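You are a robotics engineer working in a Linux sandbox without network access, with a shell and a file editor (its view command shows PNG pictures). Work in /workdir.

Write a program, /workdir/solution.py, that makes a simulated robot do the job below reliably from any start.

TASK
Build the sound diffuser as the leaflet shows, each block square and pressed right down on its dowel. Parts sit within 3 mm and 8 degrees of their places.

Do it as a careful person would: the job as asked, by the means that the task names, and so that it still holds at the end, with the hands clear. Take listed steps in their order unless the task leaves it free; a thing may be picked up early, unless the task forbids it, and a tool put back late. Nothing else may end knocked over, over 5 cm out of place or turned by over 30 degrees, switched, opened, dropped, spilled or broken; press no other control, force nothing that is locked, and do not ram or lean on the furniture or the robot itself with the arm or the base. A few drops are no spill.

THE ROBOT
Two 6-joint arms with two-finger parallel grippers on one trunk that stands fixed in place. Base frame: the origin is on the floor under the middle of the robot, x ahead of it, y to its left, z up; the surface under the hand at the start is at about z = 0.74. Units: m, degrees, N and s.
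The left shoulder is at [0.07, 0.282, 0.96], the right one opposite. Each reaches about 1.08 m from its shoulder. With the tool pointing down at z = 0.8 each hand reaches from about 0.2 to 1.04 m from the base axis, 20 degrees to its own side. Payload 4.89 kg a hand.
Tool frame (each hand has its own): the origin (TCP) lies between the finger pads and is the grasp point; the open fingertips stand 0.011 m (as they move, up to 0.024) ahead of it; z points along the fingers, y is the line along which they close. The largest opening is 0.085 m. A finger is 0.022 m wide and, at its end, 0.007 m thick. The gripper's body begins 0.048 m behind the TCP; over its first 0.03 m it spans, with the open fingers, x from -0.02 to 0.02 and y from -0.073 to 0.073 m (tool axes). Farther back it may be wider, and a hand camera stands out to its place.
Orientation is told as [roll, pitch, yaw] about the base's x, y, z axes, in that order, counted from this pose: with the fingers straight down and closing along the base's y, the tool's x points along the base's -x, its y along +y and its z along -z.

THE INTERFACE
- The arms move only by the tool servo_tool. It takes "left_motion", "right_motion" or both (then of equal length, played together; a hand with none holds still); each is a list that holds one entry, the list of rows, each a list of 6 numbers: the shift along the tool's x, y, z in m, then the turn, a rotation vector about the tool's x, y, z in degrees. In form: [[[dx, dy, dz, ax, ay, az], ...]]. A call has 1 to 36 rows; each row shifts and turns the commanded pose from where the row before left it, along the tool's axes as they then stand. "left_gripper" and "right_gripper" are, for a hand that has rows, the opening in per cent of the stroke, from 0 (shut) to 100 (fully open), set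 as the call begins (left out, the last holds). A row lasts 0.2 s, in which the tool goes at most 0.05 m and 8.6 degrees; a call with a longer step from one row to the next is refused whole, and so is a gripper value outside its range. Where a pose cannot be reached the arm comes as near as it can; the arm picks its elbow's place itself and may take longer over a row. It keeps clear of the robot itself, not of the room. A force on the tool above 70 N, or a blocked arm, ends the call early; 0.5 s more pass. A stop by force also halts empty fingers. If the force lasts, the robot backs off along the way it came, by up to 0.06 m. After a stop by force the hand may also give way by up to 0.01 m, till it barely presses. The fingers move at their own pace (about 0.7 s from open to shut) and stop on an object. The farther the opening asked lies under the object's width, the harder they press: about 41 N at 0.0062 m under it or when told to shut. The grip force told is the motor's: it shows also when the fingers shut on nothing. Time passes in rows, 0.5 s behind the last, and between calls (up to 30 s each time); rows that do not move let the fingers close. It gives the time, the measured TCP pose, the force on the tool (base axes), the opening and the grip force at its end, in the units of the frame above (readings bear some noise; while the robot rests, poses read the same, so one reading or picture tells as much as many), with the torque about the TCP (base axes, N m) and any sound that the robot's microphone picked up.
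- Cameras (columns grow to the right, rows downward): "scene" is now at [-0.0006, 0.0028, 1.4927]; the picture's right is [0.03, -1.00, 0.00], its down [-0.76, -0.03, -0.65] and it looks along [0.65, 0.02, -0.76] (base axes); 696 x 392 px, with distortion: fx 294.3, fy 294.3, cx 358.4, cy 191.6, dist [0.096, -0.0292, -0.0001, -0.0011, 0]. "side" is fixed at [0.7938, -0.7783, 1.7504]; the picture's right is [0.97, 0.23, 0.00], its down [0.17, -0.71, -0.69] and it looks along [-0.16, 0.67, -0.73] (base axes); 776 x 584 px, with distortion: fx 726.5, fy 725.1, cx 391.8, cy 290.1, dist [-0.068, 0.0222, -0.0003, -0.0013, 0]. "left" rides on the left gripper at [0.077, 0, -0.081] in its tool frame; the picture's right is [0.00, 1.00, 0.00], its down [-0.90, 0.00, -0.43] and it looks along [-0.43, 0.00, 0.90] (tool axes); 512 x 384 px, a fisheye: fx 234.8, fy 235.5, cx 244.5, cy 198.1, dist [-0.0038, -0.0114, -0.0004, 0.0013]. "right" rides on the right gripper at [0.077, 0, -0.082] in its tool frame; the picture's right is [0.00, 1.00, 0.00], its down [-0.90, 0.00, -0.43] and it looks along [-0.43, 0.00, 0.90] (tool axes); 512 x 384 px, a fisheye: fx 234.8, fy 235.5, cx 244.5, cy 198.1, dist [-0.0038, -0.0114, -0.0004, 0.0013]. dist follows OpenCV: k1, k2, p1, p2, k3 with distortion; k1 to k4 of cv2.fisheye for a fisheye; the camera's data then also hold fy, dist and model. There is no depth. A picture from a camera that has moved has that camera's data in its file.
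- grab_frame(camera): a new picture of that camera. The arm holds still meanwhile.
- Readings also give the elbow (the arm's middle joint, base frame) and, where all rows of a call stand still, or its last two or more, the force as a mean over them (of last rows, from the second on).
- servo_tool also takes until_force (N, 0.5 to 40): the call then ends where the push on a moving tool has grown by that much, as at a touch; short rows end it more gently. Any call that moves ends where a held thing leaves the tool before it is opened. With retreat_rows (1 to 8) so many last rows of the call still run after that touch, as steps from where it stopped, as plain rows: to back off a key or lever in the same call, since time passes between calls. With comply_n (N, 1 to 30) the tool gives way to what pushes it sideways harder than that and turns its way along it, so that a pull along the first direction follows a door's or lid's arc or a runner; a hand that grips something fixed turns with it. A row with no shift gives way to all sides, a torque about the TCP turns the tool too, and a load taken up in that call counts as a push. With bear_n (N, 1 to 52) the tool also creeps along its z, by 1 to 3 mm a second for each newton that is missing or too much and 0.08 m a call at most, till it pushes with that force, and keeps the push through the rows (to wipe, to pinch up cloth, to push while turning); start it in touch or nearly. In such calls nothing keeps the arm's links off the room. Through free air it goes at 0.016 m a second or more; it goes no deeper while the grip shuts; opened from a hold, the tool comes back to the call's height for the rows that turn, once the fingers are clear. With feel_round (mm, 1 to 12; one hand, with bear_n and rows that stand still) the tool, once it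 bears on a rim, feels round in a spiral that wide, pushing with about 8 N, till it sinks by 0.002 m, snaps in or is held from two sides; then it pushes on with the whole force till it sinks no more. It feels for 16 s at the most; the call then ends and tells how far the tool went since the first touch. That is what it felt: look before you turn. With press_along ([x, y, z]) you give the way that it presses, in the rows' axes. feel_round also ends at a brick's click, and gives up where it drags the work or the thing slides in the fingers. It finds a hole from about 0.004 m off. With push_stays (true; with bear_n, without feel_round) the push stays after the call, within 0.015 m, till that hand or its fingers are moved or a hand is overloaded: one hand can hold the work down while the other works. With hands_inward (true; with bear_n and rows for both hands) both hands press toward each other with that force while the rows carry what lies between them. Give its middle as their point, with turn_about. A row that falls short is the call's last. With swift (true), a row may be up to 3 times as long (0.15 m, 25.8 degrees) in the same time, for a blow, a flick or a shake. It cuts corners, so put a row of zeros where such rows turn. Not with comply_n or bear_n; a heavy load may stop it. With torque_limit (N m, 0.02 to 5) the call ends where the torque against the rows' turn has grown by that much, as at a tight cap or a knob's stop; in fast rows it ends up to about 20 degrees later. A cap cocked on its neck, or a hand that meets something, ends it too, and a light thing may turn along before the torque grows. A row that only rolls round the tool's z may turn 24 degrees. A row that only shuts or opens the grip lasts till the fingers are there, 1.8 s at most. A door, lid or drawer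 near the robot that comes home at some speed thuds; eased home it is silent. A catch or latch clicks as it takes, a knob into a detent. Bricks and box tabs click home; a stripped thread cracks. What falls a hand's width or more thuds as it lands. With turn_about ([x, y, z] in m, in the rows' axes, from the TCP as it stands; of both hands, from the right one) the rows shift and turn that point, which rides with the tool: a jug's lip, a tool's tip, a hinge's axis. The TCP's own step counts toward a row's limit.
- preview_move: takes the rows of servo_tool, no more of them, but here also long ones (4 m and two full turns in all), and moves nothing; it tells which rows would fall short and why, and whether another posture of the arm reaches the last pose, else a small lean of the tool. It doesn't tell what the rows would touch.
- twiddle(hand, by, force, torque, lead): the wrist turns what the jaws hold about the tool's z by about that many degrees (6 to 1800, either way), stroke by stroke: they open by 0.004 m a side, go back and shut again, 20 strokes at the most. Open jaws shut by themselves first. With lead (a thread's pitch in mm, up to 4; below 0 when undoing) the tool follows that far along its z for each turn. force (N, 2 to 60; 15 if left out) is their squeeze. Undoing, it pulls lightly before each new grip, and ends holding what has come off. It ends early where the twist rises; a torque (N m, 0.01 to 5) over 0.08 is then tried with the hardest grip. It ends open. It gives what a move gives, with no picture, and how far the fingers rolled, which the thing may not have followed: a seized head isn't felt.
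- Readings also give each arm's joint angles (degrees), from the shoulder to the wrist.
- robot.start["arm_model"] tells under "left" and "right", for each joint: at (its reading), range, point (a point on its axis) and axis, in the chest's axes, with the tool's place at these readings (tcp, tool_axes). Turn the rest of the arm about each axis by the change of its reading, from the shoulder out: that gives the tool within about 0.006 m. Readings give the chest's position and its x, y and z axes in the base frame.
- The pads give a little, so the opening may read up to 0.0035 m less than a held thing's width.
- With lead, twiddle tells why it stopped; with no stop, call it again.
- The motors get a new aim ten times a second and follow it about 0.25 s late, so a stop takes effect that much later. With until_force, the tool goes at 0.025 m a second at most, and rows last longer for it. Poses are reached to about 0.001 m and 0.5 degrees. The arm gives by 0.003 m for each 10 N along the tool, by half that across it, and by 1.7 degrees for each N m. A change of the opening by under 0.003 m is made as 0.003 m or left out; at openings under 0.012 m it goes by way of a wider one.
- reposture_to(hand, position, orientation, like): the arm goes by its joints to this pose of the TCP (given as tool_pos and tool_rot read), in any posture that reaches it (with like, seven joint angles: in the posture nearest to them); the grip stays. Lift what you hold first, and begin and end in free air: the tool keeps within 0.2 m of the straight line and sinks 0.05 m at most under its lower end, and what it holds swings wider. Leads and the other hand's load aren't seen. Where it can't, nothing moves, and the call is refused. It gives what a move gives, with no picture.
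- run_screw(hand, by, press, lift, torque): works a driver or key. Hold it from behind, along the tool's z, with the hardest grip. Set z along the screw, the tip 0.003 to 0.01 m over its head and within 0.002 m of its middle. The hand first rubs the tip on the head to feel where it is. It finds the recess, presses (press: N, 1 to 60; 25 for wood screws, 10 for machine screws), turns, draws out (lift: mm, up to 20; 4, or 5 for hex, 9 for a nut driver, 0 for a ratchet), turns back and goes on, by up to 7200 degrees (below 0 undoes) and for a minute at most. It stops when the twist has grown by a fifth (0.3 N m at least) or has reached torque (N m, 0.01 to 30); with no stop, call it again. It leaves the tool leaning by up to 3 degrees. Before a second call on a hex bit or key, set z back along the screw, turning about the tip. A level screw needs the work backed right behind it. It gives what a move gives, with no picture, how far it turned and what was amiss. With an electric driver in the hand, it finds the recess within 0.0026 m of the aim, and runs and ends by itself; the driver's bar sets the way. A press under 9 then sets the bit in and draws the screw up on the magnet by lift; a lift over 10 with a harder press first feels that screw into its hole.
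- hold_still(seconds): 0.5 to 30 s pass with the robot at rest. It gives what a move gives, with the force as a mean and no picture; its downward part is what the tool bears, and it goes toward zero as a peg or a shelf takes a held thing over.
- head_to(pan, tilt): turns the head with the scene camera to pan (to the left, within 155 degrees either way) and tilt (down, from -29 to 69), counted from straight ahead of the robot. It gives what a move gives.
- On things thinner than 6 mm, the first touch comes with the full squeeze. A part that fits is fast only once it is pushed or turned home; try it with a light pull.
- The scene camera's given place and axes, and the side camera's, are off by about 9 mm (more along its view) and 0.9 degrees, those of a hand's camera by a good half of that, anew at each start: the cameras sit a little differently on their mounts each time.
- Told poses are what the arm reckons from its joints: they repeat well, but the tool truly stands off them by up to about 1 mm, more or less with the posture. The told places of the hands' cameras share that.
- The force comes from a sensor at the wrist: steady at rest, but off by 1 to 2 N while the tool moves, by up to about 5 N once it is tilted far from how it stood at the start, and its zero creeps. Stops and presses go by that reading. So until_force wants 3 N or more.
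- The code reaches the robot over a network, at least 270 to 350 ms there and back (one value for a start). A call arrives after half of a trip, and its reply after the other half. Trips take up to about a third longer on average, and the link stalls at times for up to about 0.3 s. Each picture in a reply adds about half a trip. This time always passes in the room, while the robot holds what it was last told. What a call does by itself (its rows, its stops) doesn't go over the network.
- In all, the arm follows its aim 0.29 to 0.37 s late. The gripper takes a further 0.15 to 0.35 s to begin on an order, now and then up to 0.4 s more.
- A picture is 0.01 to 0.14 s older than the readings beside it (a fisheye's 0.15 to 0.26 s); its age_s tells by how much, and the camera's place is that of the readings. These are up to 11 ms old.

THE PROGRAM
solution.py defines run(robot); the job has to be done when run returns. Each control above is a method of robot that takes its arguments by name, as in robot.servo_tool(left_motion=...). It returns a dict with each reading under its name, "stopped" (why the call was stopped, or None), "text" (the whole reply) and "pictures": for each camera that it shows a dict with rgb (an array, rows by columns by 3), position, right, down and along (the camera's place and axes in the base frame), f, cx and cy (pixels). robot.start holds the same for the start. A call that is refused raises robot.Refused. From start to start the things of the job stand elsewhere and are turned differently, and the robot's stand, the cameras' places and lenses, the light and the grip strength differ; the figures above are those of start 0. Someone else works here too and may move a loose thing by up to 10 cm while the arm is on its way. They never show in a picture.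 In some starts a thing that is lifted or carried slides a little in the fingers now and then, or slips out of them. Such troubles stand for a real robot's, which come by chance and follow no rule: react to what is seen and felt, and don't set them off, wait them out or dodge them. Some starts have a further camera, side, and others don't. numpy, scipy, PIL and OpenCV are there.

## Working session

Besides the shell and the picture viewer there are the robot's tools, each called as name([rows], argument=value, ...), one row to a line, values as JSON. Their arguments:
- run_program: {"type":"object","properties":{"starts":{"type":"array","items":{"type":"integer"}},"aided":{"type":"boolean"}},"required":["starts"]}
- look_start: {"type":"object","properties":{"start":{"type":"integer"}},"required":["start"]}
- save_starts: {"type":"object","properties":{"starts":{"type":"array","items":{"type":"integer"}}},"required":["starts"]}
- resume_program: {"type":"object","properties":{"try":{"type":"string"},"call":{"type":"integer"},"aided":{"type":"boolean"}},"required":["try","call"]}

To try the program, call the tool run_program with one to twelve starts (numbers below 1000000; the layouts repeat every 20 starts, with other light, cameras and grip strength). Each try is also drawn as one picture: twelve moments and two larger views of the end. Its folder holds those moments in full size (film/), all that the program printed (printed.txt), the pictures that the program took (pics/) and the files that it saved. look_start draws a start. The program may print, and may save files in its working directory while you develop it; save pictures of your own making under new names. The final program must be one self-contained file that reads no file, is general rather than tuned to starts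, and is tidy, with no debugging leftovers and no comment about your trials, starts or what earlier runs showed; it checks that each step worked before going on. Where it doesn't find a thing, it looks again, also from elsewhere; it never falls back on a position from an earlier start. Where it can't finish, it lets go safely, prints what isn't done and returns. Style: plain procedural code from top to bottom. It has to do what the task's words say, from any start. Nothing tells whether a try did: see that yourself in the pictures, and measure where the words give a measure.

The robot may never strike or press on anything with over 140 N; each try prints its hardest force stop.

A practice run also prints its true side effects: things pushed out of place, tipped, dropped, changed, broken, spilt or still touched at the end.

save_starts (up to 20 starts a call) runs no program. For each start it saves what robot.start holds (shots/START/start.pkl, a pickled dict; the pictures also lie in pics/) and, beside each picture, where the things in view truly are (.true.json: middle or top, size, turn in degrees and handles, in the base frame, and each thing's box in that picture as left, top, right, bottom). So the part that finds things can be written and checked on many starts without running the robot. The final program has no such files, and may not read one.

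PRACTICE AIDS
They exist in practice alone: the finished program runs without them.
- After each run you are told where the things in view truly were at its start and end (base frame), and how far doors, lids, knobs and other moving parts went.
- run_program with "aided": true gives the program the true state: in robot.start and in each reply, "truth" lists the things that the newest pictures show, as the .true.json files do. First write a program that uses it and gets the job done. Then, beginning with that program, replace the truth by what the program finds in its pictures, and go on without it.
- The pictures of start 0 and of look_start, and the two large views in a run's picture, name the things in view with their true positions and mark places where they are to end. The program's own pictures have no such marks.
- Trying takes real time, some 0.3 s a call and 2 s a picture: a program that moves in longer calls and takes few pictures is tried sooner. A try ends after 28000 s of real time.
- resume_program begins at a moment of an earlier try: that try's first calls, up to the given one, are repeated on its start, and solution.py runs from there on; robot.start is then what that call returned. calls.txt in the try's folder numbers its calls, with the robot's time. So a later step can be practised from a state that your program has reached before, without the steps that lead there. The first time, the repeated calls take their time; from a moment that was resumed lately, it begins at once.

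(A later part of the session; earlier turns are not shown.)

```bash
cd /workdir; cat dev/cal.py; cat dev/cs.py; cat dev/mont.py; cat solution.py
```

```text
import sys; sys.path.insert(0,'dev')
import numpy as np, cv2, pickle
from scipy.spatial.transform import Rotation as Rot
from scipy.optimize import least_squares
from scipy.ndimage import gaussian_filter1d
from cam import project
np.set_printoptions(precision=2,suppress=True,linewidth=200)
def rz(a): return Rot.from_rotvec([0,0,a]).as_matrix()
N=np.array([[0,1,0],[-0.9026,0,-0.4305],[-0.4305,0,0.9026]]); M0=np.array([0.077,0,-0.0815])
MODE=sys.argv[1] if len(sys.argv)>1 else 'cam'
def campose(d,m):
    if MODE=='cam': A=np.array([d['right'],d['down'],d['along']]); u,_,v=np.linalg.svd(A); A=u@v; pos=np.array(d['position'])
    else:
        p,R=d[MODE]; A=N@R.T; pos=p+R@M0
    return pos+A.T@m[:3], Rot.from_rotvec(m[3:6]).as_matrix()@A
def proj(d,m,P): return project(d,P,*campose(d,m))
def samp(im,uv):
    sh=uv.shape[:-1]; uv=uv.reshape(sh[0],-1,2).astype(np.float32)
    return cv2.remap(im,uv[...,0],uv[...,1],cv2.INTER_LINEAR).reshape(sh+im.shape[2:])
def bw(b,q): return q@rz(b[3]).T+b[:3]
G=np.arange(-0.08,0.081,0.04); H=np.arange(-0.07,0.071,0.02)
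seg=[((g,h,0),(0,1,0),0.009,0) for g in G for h in H]+[((h,g,0),(1,0,0),0.009,0) for g in G for h in H]
for h in (-0.024,-0.008,0.008,0.024): seg+=[((-0.097,h,0),(0,1,0),0.007,1),((-0.085,h,0),(0,-1,0),0.007,1)]
seg+=[((-0.091,0.035,0),(1,0,0),0.003,1),((-0.091,-0.035,0),(-1,0,0),0.003,1)]
Q=np.array([s[0] for s in seg],float); T=np.array([s[1] for s in seg],float); HL=np.array([s[2] for s in seg]); K=np.array([s[3] for s in seg])
NN=np.cross([0,0,1],T)
def coarse(d,m,b):
    res=0.001; g=res*np.arange(-130,131); A,B=np.meshgrid(g,g,indexing='ij')
    L=np.log(samp(d['lum'],proj(d,m,bw(b,np.stack([A,B,0*A],-1))))+5)
    s=cv2.GaussianBlur(L,(0,0),0.8)
    rx=np.clip(cv2.GaussianBlur(L,(0,0),sigmaX=0.8,sigmaY=3)-s,-.08,.08); ry=np.clip(cv2.GaussianBlur(L,(0,0),sigmaX=3,sigmaY=0.8)-s,-.08,.08)
    dark=np.clip(cv2.GaussianBlur(L,(0,0),8)-s,-.3,.3)
    A,B=A[20:-20,20:-20],B[20:-20,20:-20]; best=(-9,)
    for yaw in np.radians(np.arange(-3,3.1,1)):
        a=A*np.cos(yaw)+B*np.sin(yaw); c=-A*np.sin(yaw)+B*np.cos(yaw); ins=(abs(a)<0.083)&(abs(c)<0.083)
        f=lambda v:(ins*np.exp(-0.5*(((v+0.02)%0.04-0.02)/0.001)**2)).astype(np.float32)
        st=((abs(a+0.091)<0.006)&(abs(c)<0.035)).astype(np.float32)
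        sc=sum(cv2.matchTemplate(i,t/t.sum(),cv2.TM_CCORR)*w for i,t,w in ((rx,f(a),1),(ry,f(c),1),(dark,st,0.3)))
        i,j=np.unravel_index(sc.argmax(),sc.shape)
        if sc[i,j]>best[0]: best=(sc[i,j],(i-20)*res,(j-20)*res,yaw)
    q=np.array([[x,y,0] for x in (-.06,.06) for y in (-.06,.06)]*2)
    uv=proj(d,m,bw(b,q@rz(best[3]).T+[best[1],best[2],0]))
    return q,uv,np.repeat(np.eye(2),4,0),np.full(8,0.5),np.zeros((8,3))
def fine(d,m,b,rng):
    t=np.linspace(-1,1,15); o=np.arange(-7,7.01,0.25)
    P=Q[:,None]+T[:,None]*(HL[:,None]*t)[...,None]
    uv=proj(d,m,bw(b,P)); tv=uv[:,-1]-uv[:,0]; n=np.stack([-tv[:,1],tv[:,0]],1); n/=np.linalg.norm(n,axis=1)[:,None]
    n*=np.sign(((proj(d,m,bw(b,Q+0.001*NN))-uv[:,7])*n).sum(1))[:,None]
    pr=samp(d['lum'],uv[:,:,None]+n[:,None,None]*o[:,None]).mean(1)
    pr=pr/(pr.mean(1,keepdims=True)+3)
    r=np.where(K[:,None]==0,gaussian_filter1d(pr,4,axis=1,order=2)*16,gaussian_filter1d(pr,4,axis=1,order=1)*4)
    k=np.where(abs(o)<=rng,r,-9).argmax(1); i=np.arange(len(k))
    a,c,e=r[i,k-1],r[i,k],r[i,k+1]
    ok=(c>=a)&(c>=e)&(c>np.where(K==0,0.008,0.06))&((c<0.12)|(K==1))
    off=o[k]+0.25*0.5*(a-e)/np.minimum(a-2*c+e,-1e-9)
    w=np.clip(c/0.025,0.3,1.0)
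    return Q[ok],(uv[:,7]+n*off[:,None])[ok],n[ok],w[ok],(NN*K[:,None])[ok]
def calib(ds,b,fixb=False,say=True):
    for d in ds: d['lum']=d['rgb'][...,:2].astype(np.float32).mean(-1)
    x=np.r_[np.zeros(6),b,0,1]; b0=np.array(b)
    for it,rng in enumerate((0,3,1.5,1.5)):
        obs=[coarse(d,x[:6],x[6:10]) if it==0 else fine(d,x[:6],x[6:10],rng) for d in ds]
        def per(x): return [((proj(d,x[:6],bw(x[6:10],q*x[11]+g*x[10]))-uv)*n).sum(1)*w for d,(q,uv,n,w,g) in zip(ds,obs)]
        def f(x): return np.r_[np.concatenate(per(x))/0.3,x[:3]/0.005,x[3:6]/0.01,(x[6:10]-b0)/(np.array([.02,.02,.005,.1]) if not fixb else 0.0005),x[10]/0.0005,(x[11]-1)/SC]
        s=least_squares(f,x,loss='soft_l1' if it<2 else 'cauchy',x_scale=0.001); x=s.x
    sd=np.sqrt(np.diag(np.linalg.inv(s.jac.T@s.jac)))
    if say:
        print(' m',x[:3]*1000,np.degrees(x[3:6]),'b',x[6:9]*1000,'%.2f'%np.degrees(x[9]),'bias %.2f sc %.4f'%(x[10]*1000,x[11]),'sd',sd[[0,1,2,6,7,8]]*1000)
        print('   ',[(len(r),round(float(np.median(abs(r)))*1.48,2)) for r in per(x)])
    return x
SC=0.00001
if __name__=='__main__':
  for s in (0,3,8,12,7,15):
    sh=pickle.load(open(f'runs/003_start{s}/shots.pkl','rb'))
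    B=sh[0]['B']; print(s)
    x=calib([d for d in sh if d['cam']=='left' and d['name'][0]=='c'],[B[0],B[1],0.752,0])
    x=calib([d for d in sh if d['cam']=='right' and d['name'][0]=='c'],[B[0],B[1],0.752,0])
import sys; sys.path.insert(0,'dev'); sys.argv=['','tool']
from cal import *
LEN={'yellow':.03,'orange':.055,'teal':.08,'grey':.105}
def boxes(truth):
    out=[]
    for t in truth:
        c=t['name'].split()[0]
        if c not in LEN: continue
        R=rz(np.radians(t['yaw']))
        if t['tilt']>45: R=R@Rot.from_rotvec([0,np.pi/2,0]).as_matrix()
        out.append((c,np.array(t['centre']),R,np.array([.019,.019,LEN[c]/2])))
    return out
g=np.linspace(-1,1,5); CUBE=np.array([[a,b,c] for a in g for b in g for c in g if (abs(np.array([a,b,c]))==1).sum()>=2])
if __name__=='__main__':
  canv=np.full((900,1200,3),255,np.uint8); col={'yellow':(0,200,220),'orange':(0,80,255),'teal':(150,150,0),'grey':(90,90,90),'table':(0,160,0),'board':(150,0,150),'leaf':(255,150,150)}
  allp={k:[] for k in col}
  for s in (0,3,8,12,7,15):
    sh=pickle.load(open(f'runs/003_start{s}/shots.pkl','rb')); B=sh[0]['B']
    x=calib([d for d in sh if d['cam']=='left' and d['name'][0]=='c'],[B[0],B[1],0.752,0],say=False)
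    y=calib([d for d in sh if d['cam']=='right' and d['name'][0]=='c'],x[6:10],fixb=True,say=False)
    bl=boxes(sh[-1]['truth']); refs=[]
    for d in sh[:-1]:
        m=(x if d['cam']=='left' else y)[:6]; pos=campose(d,m)[0]
        lab=np.zeros((384,512),np.uint8)
        def fill(P,k): cv2.fillConvexPoly(lab,cv2.convexHull(proj(d,m,P).astype(np.int32)),k)
        fill(x[6:9]+CUBE*[.25,.42,0]+[-.13,0,-.012],20); fill(x[6:9]+CUBE*[.08,.08,0],21)
        for i in sorted(range(len(bl)),key=lambda i:-np.linalg.norm(bl[i][1]-pos)): fill((CUBE*bl[i][3])@bl[i][2].T+bl[i][1],i+1)
        lab[225:]=0; yy,xx=np.mgrid[:384,:512]; lab[np.hypot(xx-244.5,yy-198)>235]=0
        im=cv2.GaussianBlur(d['rgb'].astype(np.float32),(0,0),1); L=np.log(im+4); F=np.stack([L[...,0]-L[...,1],L[...,2]-L[...,1],L[...,1]],-1)
        ref=np.median(F[lab==20],0); refs.append(ref)
        for k in list(range(1,len(bl)+1))+[20,21]:
            mk=cv2.erode((lab==k).astype(np.uint8),np.ones((5,5) if k<20 else (13,13)))>0
            name='table' if k==20 else 'board' if k==21 else bl[k-1][0]
            f=F[mk]-ref
            if len(f): allp[name].append(f[np.random.choice(len(f),min(len(f),max(len(f)//20,1),300))])
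    print(s,np.array(refs).T)
  for k in ('table','board','yellow','orange','teal','grey'):
    f=np.vstack(allp[k]); print(k,np.percentile(f,[1,10,50,90,99],axis=0).T.round(2).tolist())
    for u,v,l in f: cv2.circle(canv,(int(750+u*350),int(350-v*350)),0,col[k],1)
  for t in np.arange(-2,1.3,0.25): cv2.putText(canv,'%.2f'%t,(int(750+t*350)-15,890),0,.4,(0,0,0)); cv2.putText(canv,'%.2f'%t,(0,int(350-t*350)),0,.4,(0,0,0))
  cv2.imwrite('dev/a.png',canv)
import sys,pickle,cv2,numpy as np
sh=pickle.load(open(sys.argv[1]+'/shots.pkl','rb'))
if len(sys.argv)>2: sh=[sh[int(i)] for i in sys.argv[2].split(',')]
ims=[]
for d in sh:
    im=d['rgb'][:,:,::-1]
    if d['cam']=='side': im=im[150:400,150:483]
    im=cv2.resize(im,(512,384)); cv2.putText(im,d['name'],(5,20),0,0.7,(0,255,0),2); ims.append(im)
while len(ims)%4: ims.append(ims[0]*0)
cv2.imwrite('dev/a.png',np.vstack([np.hstack(ims[i:i+4]) for i in range(0,len(ims),4)]))
import numpy as np, cv2, pickle, time
from scipy.spatial.transform import Rotation as Rot
DOWN=np.diag([-1.,1,-1])
class S: pass
st=S()
SIDE={'left':1,'right':-1}
def rz(a): return Rot.from_rotvec([0,0,a]).as_matrix()
def rpy2R(r): return Rot.from_euler('xyz',r,degrees=True).as_matrix()@DOWN
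def R2rpy(R): return Rot.from_matrix(R@DOWN).as_euler('xyz',degrees=True)
def measured(h): return np.array(st.r[h+'_tool_pos']),rpy2R(st.r[h+'_tool_rot'])
def arm(h,p,R):
    s=SIDE[h]; base=np.array([0.06,0.42*s,0.96]); a=R[:,2]
    W=p-0.242*a; d=W-base; r=np.hypot(d[0],d[1])
    th=np.arctan2(d[1],d[0])+s*np.arcsin(min(1,0.134/r))
    et=np.array([-np.sin(th),np.cos(th),0]); n=np.cross(a,et); n/=np.linalg.norm(n)
    w2=W-0.1*n; w1=w2+s*0.127*et
    return np.linalg.norm(w1-base),np.arctan2(np.cross(n,-R[:,0])@-a,n@-R[:,0]),th,w1
def split(h,p,R):
    a=R[:,2]; ax=np.cross([0,0,-1.],a); s=np.linalg.norm(ax)
    tilt=ax/(s+1e-12)*np.arctan2(s,-a[2])
    M=Rot.from_rotvec(tilt).as_matrix().T@R@DOWN
    yaw=np.arctan2(M[1,0],M[0,0]); _,tw,th,_=arm(h,p,R)
    yaw+=2*np.pi*np.round((tw+th-yaw)/(2*np.pi))
    return np.r_[p,tilt,yaw]
def join(v): return v[:3],Rot.from_rotvec(v[3:6]).as_matrix()@rz(v[6])@DOWN
def rows(h,way,step=0.045,ang=8):
    out=[]; p0,R0=st.aim[h]
    for p1,R1 in way:
        a,b=split(h,p0,R0),split(h,np.array(p1,float),R1)
        n=max(1,int(np.ceil(max(np.linalg.norm(b[:3]-a[:3])/step,np.degrees(np.linalg.norm(b[3:6]-a[3:6])+abs(b[6]-a[6]))/ang))))
        for i in range(1,n+1):
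            p,R=join(a+(b-a)*i/n)
            out.append([*map(float,R0.T@(p-p0)),*map(float,Rot.from_matrix(R0.T@R).as_rotvec(degrees=True))]); p0,R0=p,R
    return out,(p0,R0)
def go(h,p,R,grip=None,step=0.045,rest=1,say=True,**kw):
    rs,end=rows(h,[(p,R)],step); rs+=[[0.]*6]*rest
    for i in range(0,len(rs),36):
        a={h+'_motion':[rs[i:i+36]]}
        if grip is not None: a[h+'_gripper']=grip
        t=time.time()
        st.r=st.robot.servo_tool(**a,**kw)
        if st.r['stopped']: break
    if st.r['stopped'] or 'bear_n' in kw:
        d=end[0]-st.aim[h][0]; d=end[1][:,2] if 'bear_n' in kw else d/np.linalg.norm(d)
        st.aim[h]=(end[0]+d*(d@(measured(h)[0]-end[0])),end[1])
    else: st.aim[h]=end
    if say: log(np.round(p,4),np.round(R2rpy(R),1),kw or '','->',st.r[h+'_tool_pos'],st.r[h+'_tool_rot'],'F',st.r[h+'_force'],st.r[h+'_moment'],'gap',st.r[h+'_finger_gap'],st.r[h+'_grasp_force'],(st.r['stopped'] or '')[:16],[l for l in st.r['text'].split('\n') if not l.startswith(('left','right','time','chest','head','stopped in'))] or '','t',st.r['time'])
    return st.r
def begin(robot):
    st.robot=robot; st.r=robot.start; st.aim={h:measured(h) for h in SIDE}; st.shots=[]
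def snap(cam,name):
    r=st.robot.grab_frame(camera=cam)
    d=dict(r['pictures'][cam]); d['name']=name; d['cam']=cam; d['truth']=r.get('truth')
    if cam in SIDE: d['tool']=measured(cam); d['aim']=st.aim[cam]; d['gap']=st.r[cam+'_finger_gap']
    st.shots.append(d); return d
def dump(): pickle.dump(st.shots,open('shots.pkl','wb'))
def log(*a): print(*a,file=open('log.txt','a'))
import numpy as np, cv2, pickle, json, glob
def project(p,P,pos=None,A=None):
    if A is None: A=np.array([p['right'],p['down'],p['along']])
    if pos is None: pos=np.array(p['position'])
    q=(np.asarray(P,float)-pos)@A.T
    d=p['dist']
    if p['model']=='fisheye':
        r=np.hypot(q[...,0],q[...,1])+1e-12
        t=np.arctan2(r,q[...,2]); t2=t*t
        s=t*(1+t2*(d[0]+t2*(d[1]+t2*(d[2]+t2*d[3]))))/r
        x,y=q[...,0]*s,q[...,1]*s
    else:
        a,b=q[...,0]/q[...,2],q[...,1]/q[...,2]; r2=a*a+b*b
        k=1+r2*(d[0]+r2*(d[1]+r2*d[4]))
        x=a*k+2*d[2]*a*b+d[3]*(r2+2*a*a); y=b*k+d[2]*(r2+2*b*b)+2*d[3]*a*b
    return np.stack([p['f']*x+p['cx'],p['fy']*y+p['cy']],-1)
def rect(p,x0,x1,y0,y1,z,res):
    xs=np.arange(x1,x0,-res); ys=np.arange(y1,y0,-res)
    X,Y=np.meshgrid(xs,ys,indexing='ij')
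    uv=project(p,np.stack([X,Y,0*X+z],-1)).astype(np.float32)
    return cv2.remap(p['rgb'],uv[...,0],uv[...,1],cv2.INTER_CUBIC)
def load(f):
    r=pickle.load(open(f,'rb')); return list(r['pictures'].values())[0]
def run(robot):
    begin(robot); h='left'
    go('right',[0.45,-0.4,1.05],DOWN,say=False)
    R=rpy2R([0,0,22]); 
    go(h,[0.558,0.21,0.9],R,grip=70,say=False)
    go(h,[0.558,0.21,0.774],R,say=False)
    go(h,[0.558,0.21,0.774],R,grip=0,rest=0)
    snap(h,'held')
    go(h,[0.558,0.21,0.85],R,say=False)
    R=DOWN
    go(h,[0.607,0.11,0.82],R)
    snap(h,'hover')
    go(h,[0.607,0.11,0.78],R,step=0.004,until_force=8,rest=0)
    for f in (12,20,30,40):
        go(h,st.aim[h][0],R,bear_n=f,rest=4)
    go(h,st.aim[h][0],R,grip=62,rest=0)
    go(h,st.aim[h][0]+[0,0,0.04],R)
    go(h,st.aim[h][0],R,grip=0,rest=0)
    go(h,[0.607,0.11,0.78],R,step=0.004,until_force=8,rest=0)
    go(h,st.aim[h][0],R,bear_n=45,rest=4)
    go(h,st.aim[h][0]+[0,0,0.002],R)
    go(h,[0.607,0.11,0.9],R,say=False)
    log('orange')
    R=rpy2R([0,0,55])
    go(h,[0.656,-0.186,0.9],R,grip=70,say=False)
    go(h,[0.656,-0.186,0.772],R,say=False)
    go(h,st.aim[h][0],R,grip=0,rest=0)
    snap(h,'heldl')
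    go(h,[0.656,-0.186,0.9],R,say=False)
    R=rpy2R([0,0,-125])
    R=rpy2R([0,0,180-20])
    go(h,[0.4,0.1,0.9],rpy2R([0,0,90]),say=False)
    R=rpy2R([0,0,90])
    go(h,[0.4,0.1,0.785],R,say=False)
    go(h,[0.4,0.1,0.765],R,step=0.004,until_force=4,rest=0)
    go(h,st.aim[h][0],R,grip=70,rest=0)
    go(h,[0.4,0.1,0.85],R,say=False)
    snap(h,'laid')
    # top toward -y, hole toward +y
    Z=rz(-np.pi/2)
    R=Z@rpy2R([0,55,0]); c=np.array([0.4,0.1,0.759]); top=np.array([0,-1.,0])
    p=c+top*0.006+[0,0,0.004]
    go(h,p-0.08*R[:,2]+[0,0,0.02],R)
    snap(h,'tiltpre')
    go(h,p-0.06*R[:,2],R,say=False)
    go(h,p,R,step=0.02,until_force=6)
    go(h,p,R,grip=0,rest=0)
    snap(h,'tiltheld'); snap('side','side1')
    go(h,p+[0,0,0.05],R,say=False)
    R=Z@rpy2R([0,-35,0]); p2=np.array([0.4,0.1,0.74+0.0275+0.006])
    go(h,p2+[0,0,0.03],R)
    go(h,p2+[0,0,-0.01],R,step=0.004,until_force=4,rest=0)
    snap(h,'up'); snap('side','side2')
    go(h,st.aim[h][0],R,grip=70,rest=0)
    go(h,st.aim[h][0]-0.08*R[:,2],R,say=False)
    go(h,[0.4,0.1,0.88],DOWN,say=False)
    d=snap(h,'stood')
    log([t for t in d['truth'] if abs(t['centre'][0]-0.4)<0.03 or abs(t['centre'][0]-0.607)<0.01])
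    R=rpy2R([0,0,-90-3]); R=rpy2R([0,0,-3])
    go(h,[0.736,0.309,0.95],rpy2R([0,0,-18]),say=False)
    R=rpy2R([0,0,72])
    go(h,[0.736,0.309,0.95],R,say=False)
    go(h,[0.736,0.309,0.848],R,say=False)
    go(h,st.aim[h][0],R,grip=0,rest=0)
    snap(h,'heldg')
    go(h,[0.736,0.309,0.98],R,say=False)
    go(h,[0.607,0.07,0.98],DOWN,say=False)
    go(h,[0.607,0.07,0.9],DOWN)
    snap(h,'hoverg')
    R=DOWN
    go(h,[0.607,0.07,0.85],R,step=0.004,until_force=8,rest=0)
    go(h,[0.607,0.07,0.84],R,step=0.002,until_force=35,rest=0)
    go(h,[0.607,0.07,0.84],R,step=0.002,until_force=35,rest=0)
    go(h,st.aim[h][0],R,grip=62,rest=0)
    go(h,st.aim[h][0]+[0,0,0.06],R,say=False)
    snap(h,'end')
    dump()
```

```bash
cd /workdir; python dev/mont.py runs/003_start7 0,1,2,3,4,5,6,7,8,9,10,11; ls start0/pics shots/7 shots/7/pics runs/003_start7 runs/003_start7/film; cat shots/7/pics/*scene.true.json | head -c 2500
```

```text
runs/003_start7:
calls.txt
film
film.png
pics
printed.txt
shots.pkl
solution.py

runs/003_start7/film:
00_0s.png
01_7s.png
02_12s.png
03_18s.png
04_24s.png
05_31s.png
06_38s.png
07_43s.png
08_50s.png
09_55s.png
10_59s.png
11_59s.png

shots/7:
pics
start.pkl

shots/7/pics:
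000_left.json
000_left.png
000_left.true.json
000_right.json
000_right.png
000_right.true.json
000_scene.json
000_scene.png
000_scene.true.json
000_side.json
000_side.png
000_side.true.json

start0/pics:
000_left.json
000_left.png
000_right.json
000_right.png
000_scene.json
000_scene.png
000_side.json
000_side.png
{"time_s": 0.0, "things": [{"name": "yellow diffuser block", "centre": [0.578, 0.221, 0.755], "size": [0.038, 0.038, 0.03], "yaw": -69.0, "tilt": 0, "foot_top_z": [0.74, 0.77], "box": [292, 198, 307, 214]}, {"name": "yellow diffuser block", "centre": [0.508, 0.016, 0.755], "size": [0.038, 0.038, 0.03], "yaw": 17.0, "tilt": 0, "foot_top_z": [0.74, 0.77], "box": [350, 216, 366, 233]}, {"name": "yellow diffuser block", "centre": [0.56, 0.343, 0.755], "size": [0.038, 0.038, 0.03], "yaw": -125.0, "tilt": 0, "foot_top_z": [0.74, 0.77], "box": [252, 200, 271, 218]}, {"name": "orange diffuser block", "centre": [0.651, 0.306, 0.767], "size": [0.038, 0.038, 0.055], "yaw": -112.0, "tilt": 0, "foot_top_z": [0.74, 0.795], "box": [269, 176, 287, 197]}, {"name": "orange diffuser block", "centre": [0.494, -0.102, 0.759], "size": [0.038, 0.038, 0.055], "yaw": -83.0, "tilt": 90, "foot_top_z": [0.74, 0.778], "box": [385, 219, 405, 237]}, {"name": "orange diffuser block", "centre": [0.592, 0.408, 0.767], "size": [0.038, 0.038, 0.055], "yaw": -82.0, "tilt": 0, "foot_top_z": [0.74, 0.795], "box": [234, 189, 253, 209]}, {"name": "orange diffuser block", "centre": [0.67, -0.165, 0.759], "size": [0.038, 0.038, 0.055], "yaw": 157.0, "tilt": 90, "foot_top_z": [0.74, 0.778], "box": [401, 178, 417, 198]}, {"name": "teal diffuser block", "centre": [0.73, 0.405, 0.759], "size": [0.038, 0.038, 0.08], "yaw": -139.0, "tilt": 90, "foot_top_z": [0.74, 0.778], "box": [246, 161, 268, 184]}, {"name":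 "teal diffuser block", "centre": [0.801, -0.237, 0.759], "size": [0.038, 0.038, 0.08], "yaw": 52.0, "tilt": 90, "foot_top_z": [0.74, 0.778], "box": [413, 153, 437, 174]}, {"name": "teal diffuser block", "centre": [0.639, 0.24, 0.78], "size": [0.038, 0.038, 0.08], "yaw": -88.0, "tilt": 0, "foot_top_z": [0.74, 0.82], "box": [287, 176, 304, 199]}, {"name": "teal diffuser block", "centre": [0.646, -0.088, 0.78], "size": [0.038, 0.038, 0.08], "yaw": -81.0, "tilt": 0, "foot_top_z": [0.74, 0.82], "box": [381, 177, 396, 200]}, {"name": "grey diffuser block", "centre": [0.717, 0.202, 0.792], "size": [0.038, 0.038, 0.105], "yaw": -13.0, "tilt": 0, "foot_top_z": [0.74, 0.845], "box": [300, 155, 317, 184]}, {"name": "grey diffuser block", "centre": [0.735, -0.039, 0.759], "size": [0.038, 0.038, 0.105], "yaw": -24.0, "tilt": 90, "foot_top_z": [0.74, 0.778], "box": [364, 161, 385, 188]}, {"name": "grey diffuser block", "centre": [0.719, 0.3, 0.792], "size": [0.038, 0.038, 0.105], "yaw": -107.0, "tilt": 0, "foot_
```

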